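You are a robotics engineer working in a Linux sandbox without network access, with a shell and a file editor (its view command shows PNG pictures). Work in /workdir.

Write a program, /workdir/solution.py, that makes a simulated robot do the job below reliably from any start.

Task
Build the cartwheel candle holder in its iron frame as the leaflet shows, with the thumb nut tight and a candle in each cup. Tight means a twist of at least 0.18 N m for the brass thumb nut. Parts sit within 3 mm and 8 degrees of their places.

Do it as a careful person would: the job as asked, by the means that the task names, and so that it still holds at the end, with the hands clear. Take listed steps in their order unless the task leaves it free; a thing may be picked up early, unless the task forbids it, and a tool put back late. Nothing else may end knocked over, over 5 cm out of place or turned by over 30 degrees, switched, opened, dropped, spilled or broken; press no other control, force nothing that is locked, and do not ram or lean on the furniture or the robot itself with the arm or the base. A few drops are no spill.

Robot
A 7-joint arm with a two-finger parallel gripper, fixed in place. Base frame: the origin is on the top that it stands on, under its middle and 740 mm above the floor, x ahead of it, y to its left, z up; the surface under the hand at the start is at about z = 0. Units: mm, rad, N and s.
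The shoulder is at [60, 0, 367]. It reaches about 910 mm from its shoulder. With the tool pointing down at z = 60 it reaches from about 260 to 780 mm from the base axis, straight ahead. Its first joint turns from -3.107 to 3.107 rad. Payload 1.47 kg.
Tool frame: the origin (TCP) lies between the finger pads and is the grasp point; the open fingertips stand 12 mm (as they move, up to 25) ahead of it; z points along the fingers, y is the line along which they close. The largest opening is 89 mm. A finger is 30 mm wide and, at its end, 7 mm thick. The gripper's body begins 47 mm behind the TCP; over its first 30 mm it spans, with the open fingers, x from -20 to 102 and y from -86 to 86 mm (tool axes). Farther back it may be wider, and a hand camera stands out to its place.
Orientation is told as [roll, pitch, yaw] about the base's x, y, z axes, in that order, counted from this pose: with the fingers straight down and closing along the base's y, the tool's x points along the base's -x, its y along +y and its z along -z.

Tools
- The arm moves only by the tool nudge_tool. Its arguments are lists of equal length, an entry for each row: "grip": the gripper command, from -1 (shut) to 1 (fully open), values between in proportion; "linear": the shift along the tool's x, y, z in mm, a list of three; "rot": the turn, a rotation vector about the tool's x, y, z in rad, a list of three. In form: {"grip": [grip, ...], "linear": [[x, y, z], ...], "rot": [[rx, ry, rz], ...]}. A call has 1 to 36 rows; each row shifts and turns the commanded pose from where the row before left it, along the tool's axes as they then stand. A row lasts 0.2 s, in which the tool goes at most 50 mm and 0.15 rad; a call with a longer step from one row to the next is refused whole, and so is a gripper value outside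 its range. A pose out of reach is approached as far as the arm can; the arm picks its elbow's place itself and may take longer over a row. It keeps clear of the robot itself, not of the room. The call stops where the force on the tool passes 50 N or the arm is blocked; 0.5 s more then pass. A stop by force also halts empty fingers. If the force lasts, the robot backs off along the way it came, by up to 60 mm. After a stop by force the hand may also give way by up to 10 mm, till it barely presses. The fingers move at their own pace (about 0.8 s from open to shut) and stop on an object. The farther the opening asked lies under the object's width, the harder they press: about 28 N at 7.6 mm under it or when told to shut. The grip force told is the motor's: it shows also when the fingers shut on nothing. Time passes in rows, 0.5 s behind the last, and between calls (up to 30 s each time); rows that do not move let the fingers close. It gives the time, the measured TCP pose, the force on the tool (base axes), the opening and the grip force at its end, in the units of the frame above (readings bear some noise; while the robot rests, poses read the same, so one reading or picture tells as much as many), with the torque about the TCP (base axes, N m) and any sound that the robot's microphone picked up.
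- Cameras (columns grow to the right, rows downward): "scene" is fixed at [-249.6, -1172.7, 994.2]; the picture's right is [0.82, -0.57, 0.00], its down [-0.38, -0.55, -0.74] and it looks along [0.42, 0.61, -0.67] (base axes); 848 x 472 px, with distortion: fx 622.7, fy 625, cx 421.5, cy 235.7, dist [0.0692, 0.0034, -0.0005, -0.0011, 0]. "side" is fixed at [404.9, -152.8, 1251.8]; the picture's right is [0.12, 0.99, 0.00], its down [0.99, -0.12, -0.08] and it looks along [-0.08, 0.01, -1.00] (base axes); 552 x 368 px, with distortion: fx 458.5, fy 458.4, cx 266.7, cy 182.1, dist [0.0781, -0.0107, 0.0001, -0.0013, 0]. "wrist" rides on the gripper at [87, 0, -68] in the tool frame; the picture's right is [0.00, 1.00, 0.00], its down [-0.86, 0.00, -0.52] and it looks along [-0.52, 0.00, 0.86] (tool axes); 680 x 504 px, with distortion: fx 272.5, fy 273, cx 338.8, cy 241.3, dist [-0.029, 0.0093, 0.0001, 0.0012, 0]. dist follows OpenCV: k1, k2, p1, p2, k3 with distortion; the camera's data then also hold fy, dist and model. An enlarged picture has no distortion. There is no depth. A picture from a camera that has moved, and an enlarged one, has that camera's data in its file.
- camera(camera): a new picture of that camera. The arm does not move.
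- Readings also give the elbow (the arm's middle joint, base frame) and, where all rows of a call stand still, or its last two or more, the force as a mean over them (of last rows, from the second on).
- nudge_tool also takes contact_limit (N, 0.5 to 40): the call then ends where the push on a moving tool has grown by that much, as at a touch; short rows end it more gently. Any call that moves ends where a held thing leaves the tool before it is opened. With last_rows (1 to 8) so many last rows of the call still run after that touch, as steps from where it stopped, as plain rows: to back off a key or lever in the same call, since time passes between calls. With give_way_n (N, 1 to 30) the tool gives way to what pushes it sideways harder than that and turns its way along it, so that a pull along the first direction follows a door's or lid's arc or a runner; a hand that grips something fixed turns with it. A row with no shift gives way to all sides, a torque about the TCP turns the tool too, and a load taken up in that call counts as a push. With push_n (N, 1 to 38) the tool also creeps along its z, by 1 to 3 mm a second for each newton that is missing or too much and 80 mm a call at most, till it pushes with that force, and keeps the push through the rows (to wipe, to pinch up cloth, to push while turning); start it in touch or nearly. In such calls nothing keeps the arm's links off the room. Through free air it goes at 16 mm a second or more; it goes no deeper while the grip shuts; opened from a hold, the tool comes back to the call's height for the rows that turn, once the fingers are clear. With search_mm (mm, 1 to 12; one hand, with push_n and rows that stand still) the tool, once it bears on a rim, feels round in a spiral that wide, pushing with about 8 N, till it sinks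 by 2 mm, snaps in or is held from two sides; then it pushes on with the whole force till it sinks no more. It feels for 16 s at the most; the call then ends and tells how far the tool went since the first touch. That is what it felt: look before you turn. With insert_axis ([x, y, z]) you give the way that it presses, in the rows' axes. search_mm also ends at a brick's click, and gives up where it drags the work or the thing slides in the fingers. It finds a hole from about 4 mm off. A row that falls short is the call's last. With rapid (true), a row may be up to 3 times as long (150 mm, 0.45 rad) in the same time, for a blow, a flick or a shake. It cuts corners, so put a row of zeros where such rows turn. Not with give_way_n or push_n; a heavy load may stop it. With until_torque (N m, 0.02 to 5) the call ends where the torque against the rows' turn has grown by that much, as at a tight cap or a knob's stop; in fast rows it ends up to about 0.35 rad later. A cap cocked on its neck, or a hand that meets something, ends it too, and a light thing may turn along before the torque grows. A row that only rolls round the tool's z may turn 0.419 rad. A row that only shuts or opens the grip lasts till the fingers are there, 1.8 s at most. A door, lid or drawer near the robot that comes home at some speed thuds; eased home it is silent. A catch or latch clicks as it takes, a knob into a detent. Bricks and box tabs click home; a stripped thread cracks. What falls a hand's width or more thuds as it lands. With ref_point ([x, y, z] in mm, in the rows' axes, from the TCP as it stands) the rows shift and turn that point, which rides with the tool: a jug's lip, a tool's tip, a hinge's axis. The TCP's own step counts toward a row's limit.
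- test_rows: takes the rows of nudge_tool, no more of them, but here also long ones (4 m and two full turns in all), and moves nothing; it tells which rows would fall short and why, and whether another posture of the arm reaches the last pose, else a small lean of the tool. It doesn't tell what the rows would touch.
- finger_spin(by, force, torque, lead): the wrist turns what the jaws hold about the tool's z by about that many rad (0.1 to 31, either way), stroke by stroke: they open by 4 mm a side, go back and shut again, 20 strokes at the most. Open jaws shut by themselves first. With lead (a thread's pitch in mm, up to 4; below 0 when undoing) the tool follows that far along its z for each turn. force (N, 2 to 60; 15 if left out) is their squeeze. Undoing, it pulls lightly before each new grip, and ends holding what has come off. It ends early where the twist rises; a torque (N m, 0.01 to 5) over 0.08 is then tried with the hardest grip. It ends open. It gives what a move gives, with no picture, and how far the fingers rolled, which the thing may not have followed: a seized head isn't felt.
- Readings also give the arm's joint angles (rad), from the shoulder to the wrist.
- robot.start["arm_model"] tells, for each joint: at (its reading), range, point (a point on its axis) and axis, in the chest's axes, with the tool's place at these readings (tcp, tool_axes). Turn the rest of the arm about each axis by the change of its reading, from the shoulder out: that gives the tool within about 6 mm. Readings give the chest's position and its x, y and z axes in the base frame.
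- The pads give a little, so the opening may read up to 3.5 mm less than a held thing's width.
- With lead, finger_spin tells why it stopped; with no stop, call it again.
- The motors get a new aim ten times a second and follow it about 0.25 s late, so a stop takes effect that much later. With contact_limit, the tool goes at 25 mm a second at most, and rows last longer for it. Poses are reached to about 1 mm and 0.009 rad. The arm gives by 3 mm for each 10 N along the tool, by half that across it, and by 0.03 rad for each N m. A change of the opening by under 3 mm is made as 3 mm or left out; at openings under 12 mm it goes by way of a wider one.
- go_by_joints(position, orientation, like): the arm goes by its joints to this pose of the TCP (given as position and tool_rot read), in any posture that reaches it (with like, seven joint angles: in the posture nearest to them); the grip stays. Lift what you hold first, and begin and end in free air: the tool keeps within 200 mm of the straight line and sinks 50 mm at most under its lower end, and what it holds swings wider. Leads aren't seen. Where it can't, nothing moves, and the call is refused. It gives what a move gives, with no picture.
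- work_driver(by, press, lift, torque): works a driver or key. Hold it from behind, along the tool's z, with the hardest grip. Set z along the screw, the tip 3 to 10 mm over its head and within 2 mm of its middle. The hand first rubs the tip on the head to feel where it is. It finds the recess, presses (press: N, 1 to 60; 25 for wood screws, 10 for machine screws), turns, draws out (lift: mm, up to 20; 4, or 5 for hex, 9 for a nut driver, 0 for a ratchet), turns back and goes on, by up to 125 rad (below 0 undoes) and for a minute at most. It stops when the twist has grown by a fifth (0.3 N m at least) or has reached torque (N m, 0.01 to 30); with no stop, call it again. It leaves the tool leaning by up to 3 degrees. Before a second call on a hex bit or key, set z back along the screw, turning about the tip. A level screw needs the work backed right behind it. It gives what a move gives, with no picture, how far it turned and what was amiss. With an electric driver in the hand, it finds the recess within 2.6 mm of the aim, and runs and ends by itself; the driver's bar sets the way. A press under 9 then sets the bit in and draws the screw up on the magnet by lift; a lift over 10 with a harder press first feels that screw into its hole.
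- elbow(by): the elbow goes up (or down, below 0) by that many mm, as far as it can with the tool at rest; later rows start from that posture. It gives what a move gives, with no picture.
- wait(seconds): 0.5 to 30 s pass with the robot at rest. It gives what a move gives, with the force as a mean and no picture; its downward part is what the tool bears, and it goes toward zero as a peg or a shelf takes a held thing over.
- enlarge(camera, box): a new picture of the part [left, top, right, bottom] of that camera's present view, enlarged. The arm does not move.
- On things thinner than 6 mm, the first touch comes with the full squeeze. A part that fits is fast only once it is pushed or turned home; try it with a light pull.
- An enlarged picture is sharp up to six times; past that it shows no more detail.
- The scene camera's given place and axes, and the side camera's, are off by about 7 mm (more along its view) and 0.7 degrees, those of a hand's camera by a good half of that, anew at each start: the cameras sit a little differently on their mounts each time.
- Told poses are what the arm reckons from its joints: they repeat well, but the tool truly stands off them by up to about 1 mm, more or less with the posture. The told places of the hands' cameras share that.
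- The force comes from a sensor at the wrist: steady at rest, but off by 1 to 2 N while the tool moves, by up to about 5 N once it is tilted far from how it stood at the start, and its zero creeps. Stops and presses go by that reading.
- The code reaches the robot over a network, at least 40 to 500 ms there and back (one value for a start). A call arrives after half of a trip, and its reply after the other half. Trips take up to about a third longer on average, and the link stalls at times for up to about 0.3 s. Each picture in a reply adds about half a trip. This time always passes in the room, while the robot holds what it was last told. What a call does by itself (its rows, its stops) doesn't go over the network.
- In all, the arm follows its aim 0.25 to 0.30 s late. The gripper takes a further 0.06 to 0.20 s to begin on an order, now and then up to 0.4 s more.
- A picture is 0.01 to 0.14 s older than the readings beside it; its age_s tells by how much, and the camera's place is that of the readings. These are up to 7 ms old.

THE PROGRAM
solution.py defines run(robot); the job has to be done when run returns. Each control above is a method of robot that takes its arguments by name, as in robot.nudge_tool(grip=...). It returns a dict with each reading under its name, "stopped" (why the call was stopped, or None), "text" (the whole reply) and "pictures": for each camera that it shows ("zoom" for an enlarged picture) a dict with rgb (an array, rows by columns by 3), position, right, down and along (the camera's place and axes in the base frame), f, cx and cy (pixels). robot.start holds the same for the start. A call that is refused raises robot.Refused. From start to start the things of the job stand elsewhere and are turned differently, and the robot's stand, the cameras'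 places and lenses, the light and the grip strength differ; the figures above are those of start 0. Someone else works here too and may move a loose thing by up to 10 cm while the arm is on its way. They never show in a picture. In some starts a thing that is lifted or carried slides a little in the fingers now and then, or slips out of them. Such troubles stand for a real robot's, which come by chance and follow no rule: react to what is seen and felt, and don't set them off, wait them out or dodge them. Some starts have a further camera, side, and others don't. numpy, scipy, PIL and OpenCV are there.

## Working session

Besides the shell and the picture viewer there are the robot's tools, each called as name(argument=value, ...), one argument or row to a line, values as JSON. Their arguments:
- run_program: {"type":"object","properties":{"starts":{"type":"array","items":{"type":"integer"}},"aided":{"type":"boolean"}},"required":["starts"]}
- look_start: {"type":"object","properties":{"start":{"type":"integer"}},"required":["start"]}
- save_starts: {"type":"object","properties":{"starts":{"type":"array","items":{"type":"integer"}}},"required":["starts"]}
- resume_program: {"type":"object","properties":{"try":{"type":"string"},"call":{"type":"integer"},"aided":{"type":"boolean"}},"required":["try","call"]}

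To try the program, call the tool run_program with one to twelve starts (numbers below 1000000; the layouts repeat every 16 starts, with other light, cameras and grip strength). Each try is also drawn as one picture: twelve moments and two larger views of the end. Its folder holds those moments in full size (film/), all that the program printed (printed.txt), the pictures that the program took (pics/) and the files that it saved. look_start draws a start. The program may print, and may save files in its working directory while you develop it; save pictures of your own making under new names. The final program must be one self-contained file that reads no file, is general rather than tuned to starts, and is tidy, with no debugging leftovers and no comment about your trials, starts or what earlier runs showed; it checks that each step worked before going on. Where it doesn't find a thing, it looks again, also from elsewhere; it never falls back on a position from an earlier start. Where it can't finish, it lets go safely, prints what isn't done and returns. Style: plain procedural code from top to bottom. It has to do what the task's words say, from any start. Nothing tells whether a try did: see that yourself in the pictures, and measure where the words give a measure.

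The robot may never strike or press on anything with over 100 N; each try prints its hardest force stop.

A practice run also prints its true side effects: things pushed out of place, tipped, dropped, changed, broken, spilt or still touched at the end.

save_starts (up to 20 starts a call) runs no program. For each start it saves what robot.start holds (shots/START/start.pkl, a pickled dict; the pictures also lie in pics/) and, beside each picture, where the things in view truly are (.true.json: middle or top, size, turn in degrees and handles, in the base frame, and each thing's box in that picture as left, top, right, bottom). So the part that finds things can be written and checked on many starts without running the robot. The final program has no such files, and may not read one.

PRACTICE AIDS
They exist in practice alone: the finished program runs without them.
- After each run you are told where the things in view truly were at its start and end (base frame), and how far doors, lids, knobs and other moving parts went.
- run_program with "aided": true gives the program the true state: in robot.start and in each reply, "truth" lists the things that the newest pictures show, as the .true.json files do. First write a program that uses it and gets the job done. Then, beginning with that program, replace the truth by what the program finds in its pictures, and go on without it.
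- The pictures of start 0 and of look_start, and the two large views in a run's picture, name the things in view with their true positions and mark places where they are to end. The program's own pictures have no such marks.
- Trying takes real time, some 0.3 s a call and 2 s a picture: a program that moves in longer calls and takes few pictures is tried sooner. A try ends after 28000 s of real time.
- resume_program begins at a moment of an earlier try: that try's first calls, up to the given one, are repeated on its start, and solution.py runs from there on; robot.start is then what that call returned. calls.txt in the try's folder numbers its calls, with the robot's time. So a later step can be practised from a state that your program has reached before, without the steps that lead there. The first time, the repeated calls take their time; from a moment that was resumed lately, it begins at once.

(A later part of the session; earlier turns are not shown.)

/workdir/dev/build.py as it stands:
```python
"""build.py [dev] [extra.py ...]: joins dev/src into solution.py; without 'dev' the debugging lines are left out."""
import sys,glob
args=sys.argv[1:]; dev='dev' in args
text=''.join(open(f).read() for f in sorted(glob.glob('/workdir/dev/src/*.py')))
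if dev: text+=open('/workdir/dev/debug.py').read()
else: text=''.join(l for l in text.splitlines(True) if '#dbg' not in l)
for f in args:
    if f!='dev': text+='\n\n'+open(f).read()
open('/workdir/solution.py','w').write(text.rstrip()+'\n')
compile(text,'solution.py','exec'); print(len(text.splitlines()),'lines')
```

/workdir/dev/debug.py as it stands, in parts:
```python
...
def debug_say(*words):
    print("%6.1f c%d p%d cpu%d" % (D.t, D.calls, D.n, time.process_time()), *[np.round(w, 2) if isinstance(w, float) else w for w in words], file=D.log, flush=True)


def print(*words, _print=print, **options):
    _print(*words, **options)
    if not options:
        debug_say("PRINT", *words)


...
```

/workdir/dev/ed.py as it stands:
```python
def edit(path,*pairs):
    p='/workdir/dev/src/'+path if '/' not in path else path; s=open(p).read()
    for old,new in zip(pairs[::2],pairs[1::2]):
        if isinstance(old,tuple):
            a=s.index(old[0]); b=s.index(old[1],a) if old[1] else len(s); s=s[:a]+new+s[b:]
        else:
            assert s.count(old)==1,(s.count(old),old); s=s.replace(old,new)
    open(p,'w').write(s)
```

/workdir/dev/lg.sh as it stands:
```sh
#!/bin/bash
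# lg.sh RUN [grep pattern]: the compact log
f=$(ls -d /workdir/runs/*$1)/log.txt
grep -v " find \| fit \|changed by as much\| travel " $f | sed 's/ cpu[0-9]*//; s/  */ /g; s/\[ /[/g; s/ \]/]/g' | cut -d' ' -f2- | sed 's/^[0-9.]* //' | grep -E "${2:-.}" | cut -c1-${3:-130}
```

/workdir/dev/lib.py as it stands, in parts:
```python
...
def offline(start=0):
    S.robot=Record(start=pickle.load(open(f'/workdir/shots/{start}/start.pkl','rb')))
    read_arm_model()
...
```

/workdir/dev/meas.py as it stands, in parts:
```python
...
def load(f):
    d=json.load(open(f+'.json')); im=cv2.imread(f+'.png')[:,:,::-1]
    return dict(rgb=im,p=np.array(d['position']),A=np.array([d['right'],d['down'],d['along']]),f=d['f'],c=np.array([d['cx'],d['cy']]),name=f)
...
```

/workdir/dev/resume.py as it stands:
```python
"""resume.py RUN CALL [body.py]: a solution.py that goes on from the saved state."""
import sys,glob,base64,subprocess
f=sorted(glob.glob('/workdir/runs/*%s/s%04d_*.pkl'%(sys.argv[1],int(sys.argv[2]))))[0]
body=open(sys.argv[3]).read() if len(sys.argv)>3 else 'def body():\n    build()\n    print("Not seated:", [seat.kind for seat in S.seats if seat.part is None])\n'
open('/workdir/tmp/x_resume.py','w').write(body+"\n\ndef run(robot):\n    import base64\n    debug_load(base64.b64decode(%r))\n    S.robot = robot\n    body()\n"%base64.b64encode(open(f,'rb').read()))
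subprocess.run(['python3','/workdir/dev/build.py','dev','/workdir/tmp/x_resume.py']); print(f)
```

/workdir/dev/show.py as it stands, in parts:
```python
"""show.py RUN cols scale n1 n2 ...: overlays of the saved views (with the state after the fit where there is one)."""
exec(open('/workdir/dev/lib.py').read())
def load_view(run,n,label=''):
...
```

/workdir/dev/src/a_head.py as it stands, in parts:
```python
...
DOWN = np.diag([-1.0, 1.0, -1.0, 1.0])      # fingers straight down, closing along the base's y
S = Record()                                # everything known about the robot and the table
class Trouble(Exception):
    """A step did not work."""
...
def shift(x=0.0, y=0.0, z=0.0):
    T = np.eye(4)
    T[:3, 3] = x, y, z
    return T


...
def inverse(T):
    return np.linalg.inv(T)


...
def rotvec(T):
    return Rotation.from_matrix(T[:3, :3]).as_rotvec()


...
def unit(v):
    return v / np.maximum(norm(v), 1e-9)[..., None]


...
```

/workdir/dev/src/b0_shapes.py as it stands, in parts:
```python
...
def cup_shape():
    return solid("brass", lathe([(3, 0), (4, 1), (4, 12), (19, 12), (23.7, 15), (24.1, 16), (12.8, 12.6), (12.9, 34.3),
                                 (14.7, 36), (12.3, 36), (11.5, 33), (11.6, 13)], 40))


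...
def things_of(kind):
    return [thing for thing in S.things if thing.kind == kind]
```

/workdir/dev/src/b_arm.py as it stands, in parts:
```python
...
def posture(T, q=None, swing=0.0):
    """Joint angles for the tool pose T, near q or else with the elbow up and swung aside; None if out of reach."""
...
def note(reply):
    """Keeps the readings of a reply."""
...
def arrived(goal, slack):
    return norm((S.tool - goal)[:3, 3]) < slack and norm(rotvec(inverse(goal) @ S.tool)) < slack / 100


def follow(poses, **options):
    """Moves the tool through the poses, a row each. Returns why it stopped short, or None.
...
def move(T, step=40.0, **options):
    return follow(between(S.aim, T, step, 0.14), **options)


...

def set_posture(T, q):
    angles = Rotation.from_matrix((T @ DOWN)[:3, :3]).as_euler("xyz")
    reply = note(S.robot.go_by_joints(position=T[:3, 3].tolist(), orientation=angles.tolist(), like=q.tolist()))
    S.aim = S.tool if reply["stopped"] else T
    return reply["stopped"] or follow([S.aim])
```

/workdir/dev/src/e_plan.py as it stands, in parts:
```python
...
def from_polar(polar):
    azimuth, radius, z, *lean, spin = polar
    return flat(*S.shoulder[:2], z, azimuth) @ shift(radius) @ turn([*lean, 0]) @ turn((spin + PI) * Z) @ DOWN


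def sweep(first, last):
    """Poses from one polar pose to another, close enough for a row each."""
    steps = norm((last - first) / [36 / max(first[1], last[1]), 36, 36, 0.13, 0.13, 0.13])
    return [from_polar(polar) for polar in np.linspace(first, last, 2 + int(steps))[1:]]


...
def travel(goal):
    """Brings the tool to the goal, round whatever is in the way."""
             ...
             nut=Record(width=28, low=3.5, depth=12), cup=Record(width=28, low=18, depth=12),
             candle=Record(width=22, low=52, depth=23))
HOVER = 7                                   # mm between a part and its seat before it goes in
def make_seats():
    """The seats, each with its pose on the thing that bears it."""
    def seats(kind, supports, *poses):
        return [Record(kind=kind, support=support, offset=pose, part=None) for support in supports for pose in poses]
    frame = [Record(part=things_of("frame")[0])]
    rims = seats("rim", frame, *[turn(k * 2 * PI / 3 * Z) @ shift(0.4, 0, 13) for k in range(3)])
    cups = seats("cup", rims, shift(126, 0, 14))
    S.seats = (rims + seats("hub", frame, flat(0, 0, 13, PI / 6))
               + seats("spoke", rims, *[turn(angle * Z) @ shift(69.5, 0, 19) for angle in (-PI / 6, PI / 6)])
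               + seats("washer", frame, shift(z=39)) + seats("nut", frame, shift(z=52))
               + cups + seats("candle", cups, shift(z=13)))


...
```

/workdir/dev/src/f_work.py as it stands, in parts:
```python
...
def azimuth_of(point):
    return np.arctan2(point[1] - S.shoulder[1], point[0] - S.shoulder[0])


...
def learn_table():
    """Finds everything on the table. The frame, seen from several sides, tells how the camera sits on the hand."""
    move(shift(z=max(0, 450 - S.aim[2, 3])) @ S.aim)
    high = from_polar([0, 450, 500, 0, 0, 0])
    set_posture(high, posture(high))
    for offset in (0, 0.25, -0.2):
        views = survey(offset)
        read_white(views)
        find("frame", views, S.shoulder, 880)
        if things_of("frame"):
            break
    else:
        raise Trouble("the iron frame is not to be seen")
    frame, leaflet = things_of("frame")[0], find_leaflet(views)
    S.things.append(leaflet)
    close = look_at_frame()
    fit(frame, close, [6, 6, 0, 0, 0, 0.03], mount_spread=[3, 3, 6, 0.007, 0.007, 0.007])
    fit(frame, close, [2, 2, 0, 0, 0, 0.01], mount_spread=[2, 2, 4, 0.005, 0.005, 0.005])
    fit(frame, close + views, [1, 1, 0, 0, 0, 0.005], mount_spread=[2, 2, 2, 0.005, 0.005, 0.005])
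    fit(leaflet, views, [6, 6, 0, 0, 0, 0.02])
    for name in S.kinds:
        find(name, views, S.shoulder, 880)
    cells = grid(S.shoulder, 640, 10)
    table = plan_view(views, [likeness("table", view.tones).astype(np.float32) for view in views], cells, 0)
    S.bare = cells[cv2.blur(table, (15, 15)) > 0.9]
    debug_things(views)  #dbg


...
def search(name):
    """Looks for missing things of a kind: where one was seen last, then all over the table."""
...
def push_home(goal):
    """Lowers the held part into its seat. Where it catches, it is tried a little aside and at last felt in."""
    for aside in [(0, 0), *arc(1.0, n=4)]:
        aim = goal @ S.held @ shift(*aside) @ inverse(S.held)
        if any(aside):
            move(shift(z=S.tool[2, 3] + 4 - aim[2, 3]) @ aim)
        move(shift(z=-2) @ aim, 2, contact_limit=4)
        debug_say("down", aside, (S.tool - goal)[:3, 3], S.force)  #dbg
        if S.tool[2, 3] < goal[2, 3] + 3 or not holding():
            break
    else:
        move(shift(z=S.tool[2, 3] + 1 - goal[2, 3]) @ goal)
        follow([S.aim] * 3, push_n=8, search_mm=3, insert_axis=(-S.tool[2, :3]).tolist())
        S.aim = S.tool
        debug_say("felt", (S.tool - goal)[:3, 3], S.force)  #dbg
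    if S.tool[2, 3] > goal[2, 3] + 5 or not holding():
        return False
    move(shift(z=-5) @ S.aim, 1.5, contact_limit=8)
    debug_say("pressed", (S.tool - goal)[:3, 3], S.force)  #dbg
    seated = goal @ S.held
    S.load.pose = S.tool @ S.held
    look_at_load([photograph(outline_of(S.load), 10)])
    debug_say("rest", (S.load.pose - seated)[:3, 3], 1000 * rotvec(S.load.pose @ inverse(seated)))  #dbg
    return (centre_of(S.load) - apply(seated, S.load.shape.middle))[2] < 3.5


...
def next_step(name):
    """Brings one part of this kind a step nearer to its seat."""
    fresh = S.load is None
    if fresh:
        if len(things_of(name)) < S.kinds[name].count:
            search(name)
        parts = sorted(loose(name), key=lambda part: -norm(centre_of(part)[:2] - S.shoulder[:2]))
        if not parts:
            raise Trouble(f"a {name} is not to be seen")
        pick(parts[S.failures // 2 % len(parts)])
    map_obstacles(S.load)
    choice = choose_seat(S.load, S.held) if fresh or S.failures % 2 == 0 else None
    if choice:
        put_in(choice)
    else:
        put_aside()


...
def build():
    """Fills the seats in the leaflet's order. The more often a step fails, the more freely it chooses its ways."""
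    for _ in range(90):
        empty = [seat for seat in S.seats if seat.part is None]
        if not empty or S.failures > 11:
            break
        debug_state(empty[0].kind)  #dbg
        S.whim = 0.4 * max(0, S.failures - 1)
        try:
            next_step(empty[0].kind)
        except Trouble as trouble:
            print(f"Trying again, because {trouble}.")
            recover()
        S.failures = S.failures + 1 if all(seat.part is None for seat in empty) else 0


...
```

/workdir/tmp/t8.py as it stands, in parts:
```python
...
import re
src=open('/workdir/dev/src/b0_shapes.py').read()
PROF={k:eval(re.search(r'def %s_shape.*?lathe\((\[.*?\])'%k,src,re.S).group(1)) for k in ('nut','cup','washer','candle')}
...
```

View /workdir/tmp/m.png

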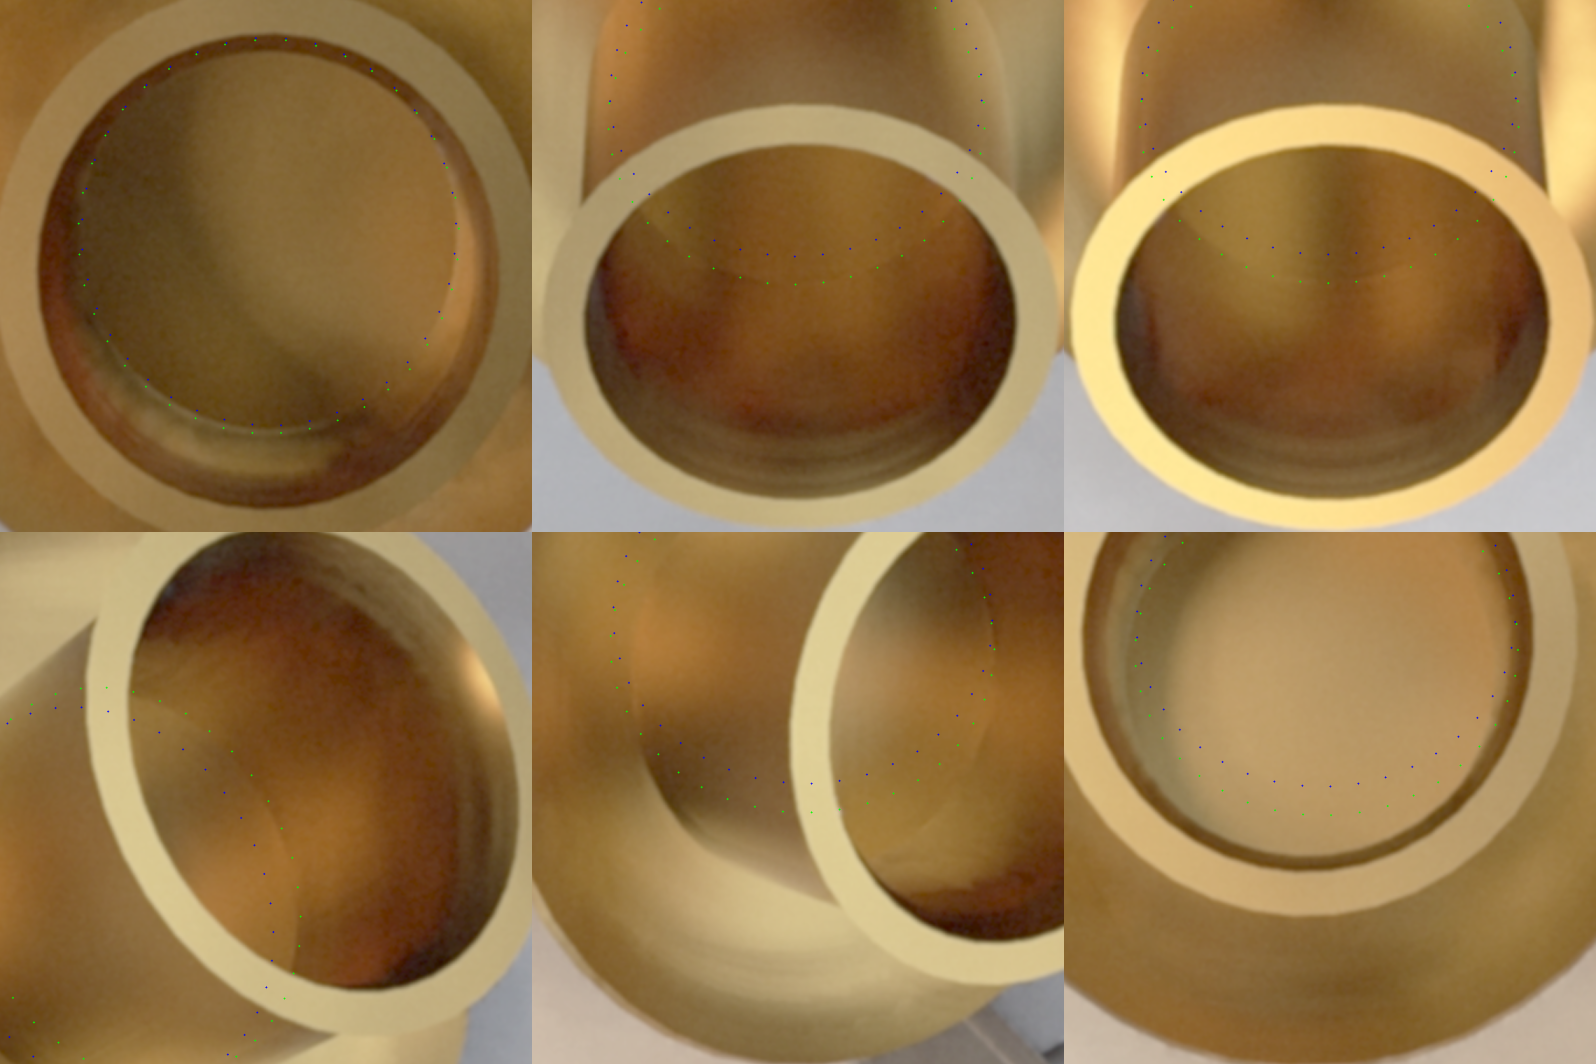

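```bash
cd /workdir && export OMP_NUM_THREADS=1; python3 - <<'E'
exec(open('/workdir/dev/ed.py').read())
edit('b0_shapes.py','(12.8, 12.6),','(12.9, 14.5),','(11.6, 13)]','(11.5, 16)]')
edit('e_plan.py','seats("candle", cups, shift(z=13))','seats("candle", cups, shift(z=16))','low=52, depth=23','low=52, depth=20')
exec(open('/workdir/dev/lib.py').read()); offline(0); print(S.arm.limits.T)
E
sed -i "s/^for kind,sets in ((.*/for kind,sets in (('cup',[(range(43,51),1),(range(37,43),1),(range(29,37),0)]),):/" tmp/t8.py; python3 tmp/t8.py | tail -1; grep " travel " runs/016_start0/log.txt | awk '$6>3' | sed 's/.* travel [0-9]* to//; s/off.*q \[/ q [/; s/  */ /g' | python3 -c "
import sys,re
for l in sys.stdin:
    a=[list(map(float,x.split())) for x in re.findall(r'\[([^]]*)\]',l)]
    print('%4d %4d | %5.1f %5.1f | %5.1f %5.1f %5.1f %5.1f'%(a[0][0],a[0][1],a[1][0],a[1][1],a[2][0],a[2][1],a[2][2],a[2][4]))" | paste - - - 
```

```text
[[-2.95 -1.92 -2.95  0.68 -2.95 -1.56 -2.95]
 [ 2.95  1.96  2.95  3.06  2.95  3.01  2.95]]
r3 z0.0 dr -0.25(0.24); r3 z0.0 dz 0.09(0.12); r4 z1.0 dr -0.45(0.12); r4 z1.0 dz -0.54(0.09); r 11 z 16.0 dr -0.06(0.10); r 11 z 16.0 dz -0.19(0.29); r 11 z 33.0 dr 0.08(0.14); r 12 z 16.0 dr -0.06(0.03); r 12 z 16.0 dz -0.18(0.09); r 12 z 33.0 dr -0.07(0.03); r 12 z 33.0 dz -0.85(0.29); r 12 z 36.0 dr 0.01(0.01); r 12 z 36.0 dz 0.07(0.05); r 13 z 14.5 dr -0.00(0.03); r 13 z 14.5 dz -1.10(0.10); r 13 z 34.3 dr -0.88(0.12); r 13 z 34.3 dz -0.24(0.08); r 15 z 36.0 dr 0.02(0.01); r 15 z 36.0 dz -0.01(0.05); r 19 z 12.0 dr -1.94(0.20); r 19 z 12.0 dz -0.42(0.09); r 24 z 15.0 dr 0.30(0.04); r 24 z 15.0 dz 0.56(0.06); r 24 z 16.0 dr 0.06(0.02); r 24 z 16.0 dz -0.18(0.05); wall 12.9 -0.05(0.02); wall 4.0 -0.01(0.07)
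  36 -494 |  -1.8   0.1 |  -1.0   0.2  -0.9   0.4	 286 -440 |  -1.2   0.1 |  -0.7   0.2  -0.6   0.4	  83  494 |   1.4   0.1 |   0.8   0.2   0.7   0.1
 343 -154 |  -0.5  -0.4 |  -1.2  -0.5   0.7   0.3	 298  264 |   0.8   0.0 |  -0.3   0.0   1.1  -0.0	 325   79 |   0.3  -0.2 |  -0.3  -0.3   0.7   0.5
 295  291 |   0.9   0.1 |  -0.6   0.7   1.5  -1.0	 281  274 |   1.0  -0.5 |   0.2  -0.6   0.6   0.2	 253 -269 |  -0.9   0.2 |  -0.4   0.2  -0.5   0.4
 141 -641 |  -1.4   0.8 |  -1.1   0.9  -0.5   0.5	  75 -483 |  -1.5   0.4 |  -0.8   0.5  -0.8   0.6	 215 -412 |  -1.2   0.3 |  -0.6   0.3  -0.6   0.3
 228 -354 |  -1.1   0.1 |  -0.4   0.2  -0.7   0.2	 318 -237 |  -0.7   0.2 |   0.1   0.4  -0.7   0.8	 325 -166 |  -0.6   0.1 |   0.5   0.1  -0.9   0.3
 325 -166 |  -0.6   0.1 |   0.5   0.1  -1.0   0.4	 556 -525 |  -0.8   0.9 |   1.8  -1.2  -2.2  -1.0	 251 -267 |  -1.0   0.1 |   0.7  -0.5  -2.0  -1.6
 285 -668 |  -1.2   0.9 |   1.4  -1.1  -2.3  -0.9	 446 -174 |  -0.4   0.3 |   1.5  -0.7  -2.1  -1.4	 508 -435 |  -0.8   0.9 |   1.9  -1.1  -2.2  -0.8
 271  -51 |  -0.2  -0.1 |   1.1  -0.5  -1.6  -0.9	 425 -545 |  -1.0   0.8 |   1.6  -1.0  -2.2  -0.8	 249 -268 |  -1.0  -0.1 |   0.4  -0.4  -1.4  -0.7
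 427 -464 |  -0.9   0.6 |   1.5  -0.8  -2.2  -0.7	 449 -174 |  -0.4   0.2 |   1.5  -0.5  -1.9  -0.8	 428 -384 |  -0.8   0.5 |   1.6  -0.8  -2.2  -0.6
 272  -52 |  -0.3  -0.3 |   0.6  -0.6  -1.1  -0.7	 449 -175 |  -0.4  -0.0 |   1.1  -0.2  -1.6  -0.3	  79 -435 |  -1.5   0.3 |   0.7  -0.5  -2.3  -1.1
```

```bash
cd /workdir && python3 - <<'E'
exec(open('/workdir/dev/ed.py').read())
edit('b0_shapes.py','(4, 1), (4, 12), (19, 12), (23.7, 15), (24.1, 16), (12.9, 14.5),','(4, 1), (4, 12), (18, 12), (23.9, 15.3), (24.1, 16), (12.9, 13.5),','(11.5, 33), (11.5, 16)','(11.45, 32.5), (11.45, 16)')
edit('b_arm.py',('def set_posture(T, q):',None),'''def straighten(azimuth):
    """Takes the arm, which is high above the table, by its joints to its usual posture with the elbow up."""
    T = high_pose(azimuth)
    angles = Rotation.from_matrix((T @ DOWN)[:3, :3]).as_euler("xyz")
    try:
        reply = S.robot.go_by_joints(position=T[:3, 3].tolist(), orientation=angles.tolist(), like=posture(T).tolist())
    except S.robot.Refused:
        return
    S.aim = S.tool if note(reply)["stopped"] else T
    follow([S.aim])


''')
edit('e_plan.py','''        S.aim = S.tool
        if set_posture(goal, q) or not arrived(goal, 4):
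            raise Trouble("the arm did not get where it should")''','''        S.aim = S.tool
        raise Trouble("the arm did not get where it should")''',
'''def sweep(first, last):''','''def high_pose(azimuth):
    return from_polar([azimuth, 450, 500, 0, 0, 0])


def sweep(first, last):''')
edit('f_work.py','''    high = from_polar([0, 450, 500, 0, 0, 0])
    set_posture(high, posture(high))
''','''    straighten(0)
''',
'''    fresh = S.load is None
''','''    if abs(S.joints[2]) > 1.25 or S.failures % 4 == 3:
        azimuth = np.clip(azimuth_of(S.aim[:3, 3]), -1, 1)
        travel(high_pose(azimuth))
        straighten(azimuth)
    fresh = S.load is None
''',
'except Trouble as trouble:\n            print(f"Trying','except (Trouble, S.robot.Refused) as trouble:\n            print(f"Trying',
'''    debug_say("pressed", (S.tool - goal)[:3, 3], S.force)  #dbg
''','''    debug_offset(goal)  #dbg
''')
open('/workdir/dev/debug.py','a').write('''

def debug_offset(goal):
    f = things_of("frame")[0].pose[:3, 3]; g = (goal @ S.held)[:3, 3]
    d = (S.tool @ S.held - goal @ S.held)[:3, 3]; out = unit((g - f) * [1, 1, 0]); tx = unit(S.tool[:3, 0] * [1, 1, 0])
    debug_say("pressed", S.load.kind, "seat", np.array([d @ out, d @ np.cross(Z, out), d[2]]), "tool", np.array([d @ tx, d @ np.cross(Z, tx)]), "facing", out @ tx, "f", S.force[2])
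''')
open('/workdir/dev/sum.sh','w').write('''#!/bin/bash
# sum.sh RUNPREFIX: one line for each part
for d in /workdir/runs/$1*; do echo "== $(basename $d)"; python3 - $d/log.txt <<'P'
import sys,re
out=[];n=0;felt=0;last=None
for l in open(sys.argv[1]):
    w=l.split()
    if len(w)<5: continue
    if w[4]=='down': n+=1
    elif w[4]=='felt': felt+=1
    elif w[4]=='spin': out.append('s%.0f'%float(re.search(r'\\[(.*?)\\]',l).group(1).split()[2]))
    elif w[4]=='seated?': last=l
    elif w[4:6]==['fit','seated']:
        v=list(map(float,re.search(r'\\[(.*?)\\]',last).group(1).split()))
        out.append('%s:%d%s(%.0f,%.0f)'%(w[6][:3],n,'F'*felt,(v[0]**2+v[1]**2)**.5,v[2])); n=felt=0
    elif w[4]=='PRINT': out.append('[%s %s %s]'%(w[1],w[2],' '.join(w[5:]).replace('Trying again, because ','').replace('the ','')[:50])); n=felt=0
    elif w[4]=='text:': out.append('{%s %s}'%(w[1],' '.join(w[5:])[:50]))
print(' '.join(out))
P
done
''')
E
chmod +x dev/sum.sh; python3 dev/build.py dev; dev/sum.sh 016
```

```text
1502 lines
== 016_start0
[c36 p14 hand met something on its way down to rim.] [c39 p15 rim is no longer where it was.] rim:1(0,1) [c67 p22 rim is no longer where it was.] rim:1(1,2) rim:1(1,2) hub:5F(1,2) spo:5F(1,0) spo:2(1,0) spo:5F(0,0) spo:5(1,2) spo:1(1,0) spo:4(1,1) was:1(0,1) s5 s1 s1 nut:0(1,2) cup:1(1,-3) cup:4(0,-1) cup:3(0,-1) can:10FF(1,3) can:5F(0,4) [c470 p120 candle does not sit right.] can:5F(2,3) [c561 p138 candle does not go into its seat.]
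```

run_program(
  starts=[0,1,2,3],
)

```text
start 0: the program ran to its end; ended at 1097 s after 494 calls; force stops 0; side effects: none; picture: runs/018_start0/film.png
truly, at the start (base frame, mm): iron wheel frame middle [327.0, -168.0, 32.0], turned -5.0 degrees; curved rim piece middle [345.0, 56.0, 13.0], turned 91.0 degrees; brass candle cup middle [560.0, -526.0, 18.0], turned 137.0 degrees; beeswax candle middle [430.0, -385.0, 56.0], turned -90.0 degrees; curved rim piece middle [300.0, 132.0, 13.0], turned 90.0 degrees; brass candle cup middle [287.0, -672.0, 18.0], turned -83.0 degrees; beeswax candle middle [430.0, -465.0, 56.0], turned -90.0 degrees; curved rim piece middle [301.0, 239.0, 13.0], turned 98.0 degrees; brass candle cup middle [507.0, -435.0, 18.0], turned -172.0 degrees; beeswax candle middle [430.0, -545.0, 56.0], turned -90.0 degrees; slotted wheel hub middle [316.0, 417.0, 13.0], turned -12.0 degrees; wheel spoke middle [230.0, -355.0, 8.0], turned 0.0 degrees; wheel spoke middle [216.0, -412.0, 8.0], turned 163.0 degrees; wheel spoke middle [456.0, -648.0, 8.0], turned 76.0 degrees; wheel spoke middle [263.0, -497.0, 8.0], turned -26.0 degrees; wheel spoke middle [76.0, -484.0, 8.0], turned -142.0 degrees
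truly, at the end (base frame, mm): iron wheel frame middle [326.0, -167.0, 32.0], turned -5.0 degrees; curved rim piece middle [284.0, -78.0, 26.0], turned 115.0 degrees; brass candle cup middle [252.0, -269.0, 45.0], turned 145.0 degrees; beeswax candle middle [273.0, -54.0, 94.0], turned -63.0 degrees; curved rim piece middle [268.0, -248.0, 26.0], turned -125.0 degrees; brass candle cup middle [452.0, -177.0, 45.0], turned -29.0 degrees; beeswax candle middle [452.0, -177.0, 94.0], turned -65.0 degrees; curved rim piece middle [425.0, -175.0, 26.0], turned -5.0 degrees; brass candle cup middle [273.0, -54.0, 45.0], turned -147.0 degrees; beeswax candle middle [252.0, -269.0, 94.0], turned -77.0 degrees; slotted wheel hub middle [326.0, -167.0, 26.0], turned -67.0 degrees; wheel spoke middle [319.0, -237.0, 32.0], turned -95.0 degrees; wheel spoke middle [332.0, -97.0, 32.0], turned 86.0 degrees; wheel spoke middle [268.0, -127.0, 32.0], turned -34.0 degrees; wheel spoke middle [383.0, -207.0, 32.0], turned -34.0 degrees; wheel spoke middle [389.0, -137.0, 32.0], turned 26.0 degrees
Trying again, because the arm did not get where it should.
Not seated: []

start 1: the program ran to its end; ended at 1467 s after 530 calls; force stops 1, the hardest at 61 N; side effects: none; picture: runs/018_start1/film.png
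truly, at the start (base frame, mm): iron wheel frame middle [274.0, -201.0, 32.0], turned -1.0 degrees; curved rim piece middle [299.0, 5.0, 13.0], turned 92.0 degrees; brass candle cup middle [20.0, -236.0, 18.0], turned -173.0 degrees; beeswax candle middle [380.0, -435.0, 56.0], turned -90.0 degrees; curved rim piece middle [250.0, 81.0, 13.0], turned 90.0 degrees; brass candle cup middle [452.0, -458.0, 18.0], turned 150.0 degrees; beeswax candle middle [380.0, -515.0, 56.0], turned -90.0 degrees; curved rim piece middle [243.0, 194.0, 13.0], turned 104.0 degrees; brass candle cup middle [227.0, -661.0, 18.0], turned 50.0 degrees; beeswax candle middle [380.0, -595.0, 56.0], turned -90.0 degrees; slotted wheel hub middle [465.0, 229.0, 13.0], turned -34.0 degrees; wheel spoke middle [-11.0, -332.0, 8.0], turned 168.0 degrees; wheel spoke middle [375.0, -378.0, 8.0], turned 7.0 degrees; wheel spoke middle [367.0, -732.0, 8.0], turned 101.0 degrees; wheel spoke middle [141.0, -442.0, 8.0], turned 3.0 degrees; wheel spoke middle [246.0, -440.0, 8.0], turned 102.0 degrees
truly, at the end (base frame, mm): iron wheel frame middle [231.0, -163.0, 32.0], turned -43.0 degrees; curved rim piece middle [255.0, -66.0, 26.0], turned 76.0 degrees; brass candle cup middle [20.0, -236.0, 18.0], turned -173.0 degrees; beeswax candle middle [380.0, -435.0, 56.0], turned -90.0 degrees; curved rim piece middle [135.0, -191.0, 26.0], turned -164.0 degrees; brass candle cup middle [452.0, -458.0, 18.0], turned 150.0 degrees; beeswax candle middle [380.0, -515.0, 56.0], turned -90.0 degrees; curved rim piece middle [304.0, -232.0, 26.0], turned -44.0 degrees; brass candle cup middle [227.0, -661.0, 18.0], turned 50.0 degrees; beeswax candle middle [380.0, -595.0, 56.0], turned -90.0 degrees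; slotted wheel hub middle [231.0, -163.0, 26.0], turned 136.0 degrees; wheel spoke middle [211.0, -95.0, 32.0], turned 106.0 degrees; wheel spoke middle [299.0, -180.0, 32.0], turned 166.0 degrees; wheel spoke middle [251.0, -231.0, 32.0], turned 107.0 degrees; wheel spoke middle [280.0, -113.0, 32.0], turned -134.0 degrees; wheel spoke middle [163.0, -146.0, 32.0], turned 166.0 degrees
Trying again, because the rim is no longer where it was.
Trying again, because there is no free way.
Trying again, because there is no free way.
Trying again, because the nut does not sit right.
Trying again, because the nut is no longer where it was.
Trying again, because a nut is not to be seen.
Trying again, because a nut is not to be seen.
Trying again, because a nut is not to be seen.
Trying again, because a nut is not to be seen.
Trying again, because a nut is not to be seen.
Trying again, because a nut is not to be seen.
Trying again, because a nut is not to be seen.
Trying again, because a nut is not to be seen.
Trying again, because a nut is not to be seen.
Trying again, because a nut is not to be seen.
Not seated: ['nut', 'cup', 'cup', 'cup', 'candle', 'candle', 'candle']

start 2: the program ran to its end; ended at 911 s after 405 calls; force stops 0; side effects: none; picture: runs/018_start2/film.png
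truly, at the start (base frame, mm): iron wheel frame middle [310.0, -200.0, 32.0], turned 0.0 degrees; curved rim piece middle [300.0, 14.0, 13.0], turned 90.0 degrees; brass candle cup middle [305.0, -392.0, 18.0], turned 148.0 degrees; beeswax candle middle [430.0, -435.0, 56.0], turned -90.0 degrees; curved rim piece middle [300.0, 82.0, 13.0], turned 90.0 degrees; brass candle cup middle [537.0, -491.0, 18.0], turned -142.0 degrees; beeswax candle middle [430.0, -515.0, 56.0], turned -90.0 degrees; curved rim piece middle [300.0, 150.0, 13.0], turned 90.0 degrees; brass candle cup middle [316.0, -577.0, 17.0], turned 96.0 degrees; beeswax candle middle [430.0, -595.0, 56.0], turned -90.0 degrees; slotted wheel hub middle [170.0, 324.0, 13.0], turned -109.0 degrees; wheel spoke middle [68.0, -261.0, 8.0], turned 12.0 degrees; wheel spoke middle [219.0, -441.0, 8.0], turned 113.0 degrees; wheel spoke middle [222.0, -706.0, 8.0], turned 80.0 degrees; wheel spoke middle [154.0, -533.0, 8.0], turned -14.0 degrees; wheel spoke middle [58.0, -554.0, 8.0], turned -78.0 degrees
truly, at the end (base frame, mm): iron wheel frame middle [309.0, -199.0, 32.0], turned 0.0 degrees; curved rim piece middle [259.0, -112.0, 26.0], turned 120.0 degrees; brass candle cup middle [436.0, -199.0, 45.0], turned 178.0 degrees; beeswax candle middle [247.0, -89.0, 94.0], turned -75.0 degrees; curved rim piece middle [260.0, -286.0, 26.0], turned -120.0 degrees; brass candle cup middle [247.0, -309.0, 45.0], turned -158.0 degrees; beeswax candle middle [436.0, -199.0, 94.0], turned -61.0 degrees; curved rim piece middle [409.0, -199.0, 26.0], turned 0.0 degrees; brass candle cup middle [247.0, -89.0, 45.0], turned 70.0 degrees; beeswax candle middle [247.0, -309.0, 94.0], turned -90.0 degrees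; slotted wheel hub middle [308.0, -199.0, 26.0], turned 60.0 degrees; wheel spoke middle [369.0, -164.0, 32.0], turned -150.0 degrees; wheel spoke middle [248.0, -235.0, 32.0], turned -149.0 degrees; wheel spoke middle [370.0, -234.0, 32.0], turned 151.0 degrees; wheel spoke middle [309.0, -270.0, 32.0], turned -89.0 degrees; wheel spoke middle [309.0, -129.0, 32.0], turned -90.0 degrees
Not seated: []

start 3: the program ran to its end; ended at 1188 s after 527 calls; force stops 0; side effects: none; picture: runs/018_start3/film.png
truly, at the start (base frame, mm): iron wheel frame middle [318.0, -270.0, 32.0], turned 0.0 degrees; curved rim piece middle [266.0, -42.0, 13.0], turned 88.0 degrees; brass candle cup middle [621.0, -523.0, 18.0], turned -124.0 degrees; beeswax candle middle [430.0, -485.0, 56.0], turned -90.0 degrees; curved rim piece middle [300.0, 32.0, 13.0], turned 90.0 degrees; brass candle cup middle [317.0, -546.0, 17.0], turned 101.0 degrees; beeswax candle middle [430.0, -565.0, 56.0], turned -90.0 degrees; curved rim piece middle [300.0, 100.0, 13.0], turned 90.0 degrees; brass candle cup middle [612.0, -420.0, 18.0], turned 75.0 degrees; beeswax candle middle [430.0, -645.0, 56.0], turned -90.0 degrees; slotted wheel hub middle [114.0, 235.0, 13.0], turned -93.0 degrees; wheel spoke middle [95.0, -377.0, 8.0], turned 72.0 degrees; wheel spoke middle [199.0, -480.0, 8.0], turned -4.0 degrees; wheel spoke middle [134.0, -533.0, 8.0], turned -12.0 degrees; wheel spoke middle [214.0, -589.0, 8.0], turned -1.0 degrees; wheel spoke middle [198.0, -787.0, 8.0], turned -80.0 degrees
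truly, at the end (base frame, mm): iron wheel frame middle [317.0, -269.0, 32.0], turned 0.0 degrees; curved rim piece middle [267.0, -355.0, 26.0], turned -120.0 degrees; brass candle cup middle [254.0, -378.0, 45.0], turned -133.0 degrees; beeswax candle middle [255.0, -161.0, 94.0], turned -91.0 degrees; curved rim piece middle [267.0, -184.0, 26.0], turned 120.0 degrees; brass candle cup middle [444.0, -271.0, 45.0], turned -105.0 degrees; beeswax candle middle [255.0, -378.0, 94.0], turned -91.0 degrees; curved rim piece middle [417.0, -270.0, 26.0], turned 0.0 degrees; brass candle cup middle [254.0, -161.0, 45.0], turned 164.0 degrees; beeswax candle middle [444.0, -271.0, 94.0], turned -60.0 degrees; slotted wheel hub middle [317.0, -270.0, 26.0], turned 120.0 degrees; wheel spoke middle [256.0, -304.0, 32.0], turned -151.0 degrees; wheel spoke middle [378.0, -235.0, 32.0], turned 29.0 degrees; wheel spoke middle [377.0, -305.0, 32.0], turned -30.0 degrees; wheel spoke middle [317.0, -200.0, 32.0], turned -90.0 degrees; wheel spoke middle [317.0, -340.0, 32.0], turned -90.0 degrees
Trying again, because the arm did not get where it should.
Trying again, because the arm did not get where it should.
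Trying again, because the arm did not get where it should.
Trying again, because the arm did not get where it should.
Trying again, because the hub does not sit right.
Trying again, because the candle does not go into its seat.
Not seated: []
```

```bash
cd /workdir; dev/sum.sh 018 | cut -c1-900; dev/lg.sh 018_start1 '' 330 | grep -B9 -A8 "nut down"; grep -B1 "did not get" runs/018_start[03]/log.txt | grep travel | sed 's/  */ /g' | cut -c10-230
```

```text
== 018_start0
rim:2(1,1) rim:1(1,1) rim:2(1,1) hub:2(1,2) spo:4(0,0) [c149 p41 arm did not get where it should.] spo:3(1,0) spo:2(1,1) spo:2(2,-0) spo:5F(2,1) spo:1(1,-0) was:1(0,1) s8 s7 s6 nut:0(1,2) cup:3(1,-0) cup:3(1,-4) cup:1(1,-1) can:20FFFF(1,-2) can:1(0,1) can:1(1,0) [c495 p129 Not seated: []]
== 018_start1
[c34 p14 rim is no longer where it was.] rim:1(1,0) [c60 p21 there is no free way.] [c61 p21 there is no free way.] rim:5F(1,1) rim:1(0,1) hub:1(0,0) spo:1(2,0) spo:1(1,0) spo:2(1,0) spo:1(0,-0) spo:4(1,1) spo:5F(1,0) was:2(1,0) s3 s-5 s-6 s-12 nut:0(3,2) [c308 p84 nut does not sit right.] [c314 p85 nut is no longer where it was.] [c335 p95 a nut is not to be seen.] [c359 p105 a nut is not to be seen.] [c379 p114 a nut is not to be seen.] [c399 p123 a nut is not to be seen.] [c421 p133 a nut is not to be seen.] [c443 p142 a nut is not to be seen.] [c465 p152 a nut is not to be seen.] [c485 p161 a nut is not to be seen.] [c507 p171 a nut is not to be seen.] [c530 p180 a nut is not to be seen.] [c531 p180 Not seated: ['nut', 'cup', 'cup', 'cup', 'candle',]
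== 018_start2
rim:1(1,1) rim:5F(1,2) rim:1(0,1) hub:1(0,1) spo:4(1,0) spo:1(0,-0) spo:2(1,2) spo:1(1,0) spo:1(1,0) spo:2(0,-0) was:1(1,1) s4 s2 s0 nut:0(0,1) cup:3(0,-1) cup:2(1,-1) cup:3(0,-0) can:1(1,0) can:1(0,1) can:1(2,0) [c406 p116 Not seated: []]
== 018_start3
rim:1(1,2) rim:1(0,2) rim:2(0,2) [c93 p28 arm did not get where it should.] [c99 p29 arm did not get where it should.] [c107 p30 arm did not get where it should.] [c123 p32 arm did not get where it should.] hub:1(0,4) [c135 p36 hub does not sit right.] hub:1(2,3) spo:3(1,1) spo:4(1,0) spo:5F(1,1) spo:5F(1,1) spo:1(1,1) spo:5F(1,1) was:1(1,1) s4 s0 s-0 s-1 nut:0(0,1) cup:1(0,-2) cup:1(0,-1) cup:4(0,-1) [c464 p121 candle does not go into its seat.] can:1(1,-0) can:1(1,-1) can:1(1,2) [c527 p139 Not seated: []]
c283 p78 rest [0.36 -0.69 0.61] [0.36 0.51 0.01]
c287 p79 frame 0.8 [-0.2 -0.23 0.25] [2.7 -1.87 -2.83]
c287 p79 seated? 0.85 0.19 [0.47 -0.5 0.25] 0.0
c287 p79 grip nut [540.58 196.39 11.] cost 0.31 play 18 [0. -0. -0.13]
c289 p80 grip nut [540.79 196.59 11.] cost 0.31 play 18 [0. -0. -0.13]
c294 p81 gap 27.7 off [0.14 -0.16 -0.72]
c298 p83 held 0.91 [0.43 -0.17 -0.18] [-2.21 -10.85 -0.16] gap 27.7
c298 p83 frame 0.87 [0.24 0.35 -0.26] [-2.69 1.7 3.68]
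c299 p83 astray 2.38 left [-0.22 0.75 0.99] [0.71 -2.16 0.08]
c300 p83 nut down [-0.22 0.05 8.29] [-0.8 0.6 -0.9] [[0.97 0.26 0.01 0.4]
[0.26 -0.97 -0. -0.14]
[0.01 0. -1. 27.32]
[0. 0. 0. 1.]]
c301 p83 spin [-14.02 10.95 2.79] None ['mean force: [-1.62, 1.7, 1.47]', 'moment: [-0.14, -0.07, 0.01]'] ['fingers rolled: 19.199', 'strokes: 7']
c302 p83 spin [-22.82 20.95 -5.31] None ['mean force: [-1.88, 1.57, 2.42]', 'moment: [-0.14, -0.05, 0.01]'] ['fingers rolled: 15.882', 'strokes: 6']
c303 p83 spin [-35.92 29.85 -6.41] None ['mean force: [-0.23, 0.98, -2.47]', 'moment: [-0.17, -0.08, 0.01]'] ['fingers rolled: 7.295', 'strokes: 9']
c304 p83 stopped: the force on the tool passed its limit at 61 N (the readings are from after the stop); the
c304 p83 spin [-41.12 34.95 -11.81] the force on the tool passed its limit at 61 N (the readings are from after the stop); the commanded pose is now the measured one ['moment: [-0.27, 0.08, -0.02]', 'finger_gap: 27.1'] ['stopped: the force on the tool passed its limit at 61 N (the readings are from after the stop); the commanded
start0/log.txt- 319.3 c148 p41 cpu75 travel 24 to [ 383.15 -208.35 72.83] off [-1.75 0.55 -2.53] 0.0 q [-0.57 0.32 -0. 2.55 -0.01 0.28 0.05] is [-0.84 0.34 0.22 2.54 -0.27 0.28 0.24]
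start3/log.txt- 223.2 c92 p28 cpu61 travel 1 to [117.6 241.21 79.72] off [-0.5 -0.61 30.88] 0.0 q [ 0.85 0.34 0.36 2.52 0.01 0.89 -2.92] is [-0.21 1.15 1.36 2.45 -0.89 1.42 -2.15]
start3/log.txt- 240.8 c98 p29 cpu62 travel 1 to [117.6 241.21 79.72] off [-0.3 1.19 29.78] 0.0 q [ 0.85 0.34 0.36 2.52 0.01 0.89 -2.92] is [-0.21 1.16 1.36 2.44 -0.9 1.42 -2.15]
start3/log.txt- 263.2 c106 p30 cpu64 travel 7 to [117.6 241.21 79.72] off [ 3. 0.49 -0.32] 0.0 q [ 0.85 0.34 0.36 2.52 0.01 0.89 -2.92] is [ 1.12 0.33 0.1 2.51 0.12 0.9 -3.02]
start3/log.txt- 311.0 c122 p32 cpu66 travel 49 to [ 324.17 -266.62 107.6 ] off [ 1.13 -0.98 3.2 ] 0.0 q [-0.54 0.36 -0.01 2.32 -0.67 0.9 2.61] is [ 0.63 0.83 -1.12 2.35 0.34 0.79 1.87]
```

```bash
cd /workdir && export OMP_NUM_THREADS=1; ls runs/018_start1/*screw*; dev/lg.sh 018_start0 'held|support|astray|down|felt|rest|frame|gap' 90 | awk '/gap 2[12]/{f++} f>=3' | head -26; cat > tmp/b1.py <<'E'
def body():
    debug_say("TRY", S.tool[:3, 3], S.joints)
    T0 = S.tool
    move(shift(z=-14) @ S.aim, 1.5, contact_limit=3)
    for by in (2.5, 2.5, 2.5, 6):
        reply = note(S.robot.finger_spin(by=by, force=20, torque=0.3, lead=1.25))
        debug_say("TRY", (S.tool - T0)[:3, 3], rotvec(S.tool @ inverse(T0)), S.joints, S.force, reply["text"].split("\n")[12:])
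E
python3 dev/resume.py 018_start1 298 tmp/b1.py
```

```text
runs/018_start1/s0298_screw.pkl
c285 p76 held 0.84 [0.07 0.04 -0.18] [-1.57 6.28 0.09] gap 21.8
c285 p76 rest [0.19 0.14 1.34] [-3.35 -3.89 -0.08]
c289 p77 frame 0.64 [0.06 0.17 0.58] [-2.7 -2.79 -1.54]
c296 p79 gap 27.8 off [0.15 0.08 0.38]
c300 p81 held 0.85 [0.68 0.24 -1.45] [-5.38 -24.95 -0.42] gap 27.8
c300 p81 frame 0.83 [0.08 -0.12 -0.63] [2.19 2.69 1.02]
c301 p81 astray 4.48 left [-0.48 -0.5 0.19] [-1.86 6.55 0.09]
c302 p81 nut down [0.02 -0.3 10.39] [-0.9 -0.1 -0.5] [[0.7 0.71 0.02 0.01]
c309 p82 frame 0.57 [0.16 2.04 -0.83] [-3.48 2.05 3.37]
c316 p84 gap 28.9 off [0.18 -0.26 -0.73]
c320 p86 held 0.72 [0.86 0.19 -0.54] [-12.14 8.36 -3.52] gap 28.9
c320 p86 frame 0.69 [-1.83 -1.44 0.8] [3.69 -0.07 -5.56]
c320 p86 support [0.02 -0.02 0.17] [2.2 -0.4 0.83]
c321 p86 astray 5.36 left [-0.71 0.32 -0.09] [-0.23 3.53 0.26]
c322 p86 down (0, 0) [0.29 -0.08 10.01] [-0.7 -0.2 -0.4]
c324 p86 down [1. 0.] [0.09 -0.18 9.21] [-0.5 0.1 -0.2]
c326 p86 down [0. 1.] [0.59 0.82 -0.89] [-0.6 0.1 0.3]
c328 p87 held 0.9 [0.04 0.07 -0.19] [5.4 4.56 -0.75] gap 28.9
c328 p87 rest [0.39 0.87 -0.61] [-0.41 -3.37 1.98]
c332 p88 frame 0.51 [0.46 1.54 -0.71] [-0.35 -4.97 -1.5]
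c339 p90 gap 28.9 off [-0.36 1.01 0.24]
c343 p92 held 0.7 [1.03 0.3 -0.09] [3.25 4.53 1.61] gap 28.9
c343 p92 frame 0.71 [-0.17 -1.43 0.4] [0.89 -1.56 -1.1]
c343 p92 support [0.43 -0.34 0.44] [-5.28 1.8 3.72]
c344 p92 astray 2.21 left [-0.64 0.13 -0.64] [4.99 -1.36 0.03]
c345 p92 down (0, 0) [0.06 -0.47 8.76] [-0.5 0. -0.4]
1518 lines
/workdir/runs/018_start1/s0298_screw.pkl
```

resume_program(
  try="018_start1",
  call=298,
)

```text
start 1: the program ran to its end; ended at 688 s after 5 calls; force stops 0; side effects: none; picture: runs/019_start1/film.png
truly, at the start (base frame, mm): iron wheel frame middle [274.0, -201.0, 32.0], turned -1.0 degrees; curved rim piece middle [299.0, 5.0, 13.0], turned 92.0 degrees; brass candle cup middle [20.0, -236.0, 18.0], turned -173.0 degrees; beeswax candle middle [380.0, -435.0, 56.0], turned -90.0 degrees; curved rim piece middle [250.0, 81.0, 13.0], turned 90.0 degrees; brass candle cup middle [452.0, -458.0, 18.0], turned 150.0 degrees; beeswax candle middle [380.0, -515.0, 56.0], turned -90.0 degrees; curved rim piece middle [243.0, 194.0, 13.0], turned 104.0 degrees; brass candle cup middle [227.0, -661.0, 18.0], turned 50.0 degrees; beeswax candle middle [380.0, -595.0, 56.0], turned -90.0 degrees; slotted wheel hub middle [465.0, 229.0, 13.0], turned -34.0 degrees; wheel spoke middle [-11.0, -332.0, 8.0], turned 168.0 degrees; wheel spoke middle [375.0, -378.0, 8.0], turned 7.0 degrees; wheel spoke middle [367.0, -732.0, 8.0], turned 101.0 degrees; wheel spoke middle [141.0, -442.0, 8.0], turned 3.0 degrees; wheel spoke middle [246.0, -440.0, 8.0], turned 102.0 degrees
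truly, at the end (base frame, mm): iron wheel frame middle [268.0, -194.0, 32.0], turned -1.0 degrees; curved rim piece middle [219.0, -107.0, 26.0], turned 119.0 degrees; brass candle cup middle [20.0, -236.0, 18.0], turned -173.0 degrees; beeswax candle middle [380.0, -435.0, 56.0], turned -90.0 degrees; curved rim piece middle [216.0, -279.0, 26.0], turned -122.0 degrees; brass candle cup middle [452.0, -458.0, 18.0], turned 150.0 degrees; beeswax candle middle [380.0, -515.0, 56.0], turned -90.0 degrees; curved rim piece middle [368.0, -195.0, 26.0], turned -1.0 degrees; brass candle cup middle [227.0, -661.0, 18.0], turned 50.0 degrees; beeswax candle middle [380.0, -595.0, 56.0], turned -90.0 degrees; slotted wheel hub middle [268.0, -194.0, 26.0], turned 179.0 degrees; wheel spoke middle [207.0, -157.0, 32.0], turned 148.0 degrees; wheel spoke middle [329.0, -160.0, 32.0], turned -151.0 degrees; wheel spoke middle [328.0, -230.0, 32.0], turned 149.0 degrees; wheel spoke middle [269.0, -124.0, 32.0], turned -91.0 degrees; wheel spoke middle [206.0, -228.0, 32.0], turned -151.0 degrees
```

```bash
cd /workdir && dev/lg.sh 019_start1 TRY 260; dev/lg.sh 018_start0 'held|support|astray|down|felt|rest|frame|gap' 90 | awk '/^c38[0-9]/{f=1} f' | head -24;  export OMP_NUM_THREADS=1; grep "fit hover candle" runs/018_start0/log.txt | awk '{print $3}' | tr '\n' ' '
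```

```text
c299 p83 TRY [273.6 -200.5 98.9] [-0.5 0.02 -0.25 2.88 0.03 0.23 0.03]
c301 p83 TRY [-0.5 -0.3 -13.1] [0.02 -0.01 -2.51] [-0.09 0.1 -0.58 2.87 0.31 0.19 2.34] [-0.5 1. -0.4] ['fingers rolled: 2.496', 'strokes: 2']
c302 p83 TRY [-3.1 3. -16.7] [0.02 0. -2.89] [0.24 0.17 -0.84 2.85 0.66 0.22 2.47] [-0.7 1. -0.2] ['fingers rolled: 2.496', 'strokes: 2']
c303 p83 TRY [-5.5 7. -16.] [-0.01 0.01 3.01] [0.39 0.19 -0.95 2.85 0.71 0.23 2.82] [-0.7 1.1 -0.6] ['fingers rolled: 2.496', 'strokes: 2']
c304 p83 TRY [-5.3 6.7 -17.] [0.03 -0.01 -2.99] [0.26 0.16 -0.84 2.86 0.66 0.2 2.57] [-0.5 0.9 -0.5] ['fingers rolled: 6.004', 'strokes: 3']
c381 p102 gap 21.5 off [-0.71 -0.16 -0.56]
c385 p104 held 0.75 [1.87 -0.22 -2.45] [2.1 -6.15 -0.67] gap 21.5
c385 p104 frame 0.7 [-1.05 1.83 -2.35] [5.52 0.34 -5.94]
c385 p104 support [0.98 -0.07 0.14] [-0.38 1.69 -0.]
c386 p104 astray 5.91 left [-0.62 -0.58 -0.35] [0.34 0.19 -0.]
c387 p104 down (0, 0) [-0.52 -0.58 3.45] [-0.3 0.3 0.5]
c389 p104 down [1. 0.] [1.28 0.42 3.45] [-0.5 0.2 0.8]
c391 p104 down [0. 1.] [-0.52 0.32 3.55] [-0.4 -0.1 0.2]
c393 p104 down [-1. 0.] [-0.62 0.12 3.45] [-0.3 0.2 0.5]
c395 p104 down [-0. -1.] [-0.12 -0.68 3.45] [-0.5 0.1 0.7]
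c397 p104 felt [1.68 1.12 3.25] [-4.5 -2.4 11.1]
c399 p105 held 0.53 [0.33 0. -0.6] [-10.12 -17.79 -0.5] gap 21.1
c399 p105 rest [0.32 1.06 3.82] [9.26 24.93 -4.7]
c402 p107 held 0.79 [0.4 -0.05 -0.15] [1.35 -6.53 -0.26] gap 21.1
c402 p107 frame 0.64 [-0.07 0.72 0.07] [1.01 2.09 -0.8]
c402 p107 support [-0.04 0.16 0.24] [-0.52 -0.4 0.]
c403 p107 astray 4.59 left [-0.01 0.64 -0.15] [2.69 -5.94 0.16]
c404 p107 down (0, 0) [1.39 -0.56 3.25] [-0.5 -0.1 0.5]
c406 p107 down [1. 0.] [0.59 -0.16 3.45] [0.2 -1.6 0.2]
c408 p107 down [0. 1.] [-0.11 0.34 3.35] [0.2 -1.8 0.3]
c410 p107 down [-1. 0.] [-0.81 -0.06 3.35] [-0.1 -0.7 0.4]
c412 p107 down [-0. -1.] [0.09 -0.36 3.35] [-0.5 0.1 0.4]
c414 p107 felt [0.99 -2.96 2.75] [0.5 1.1 3.9]
c416 p108 held 0.6 [-0.14 0.07 -0.89] [0.11 -13.86 -0.23] gap 21.1
p104 p107 p110 p113 p119 p125 p127 
```

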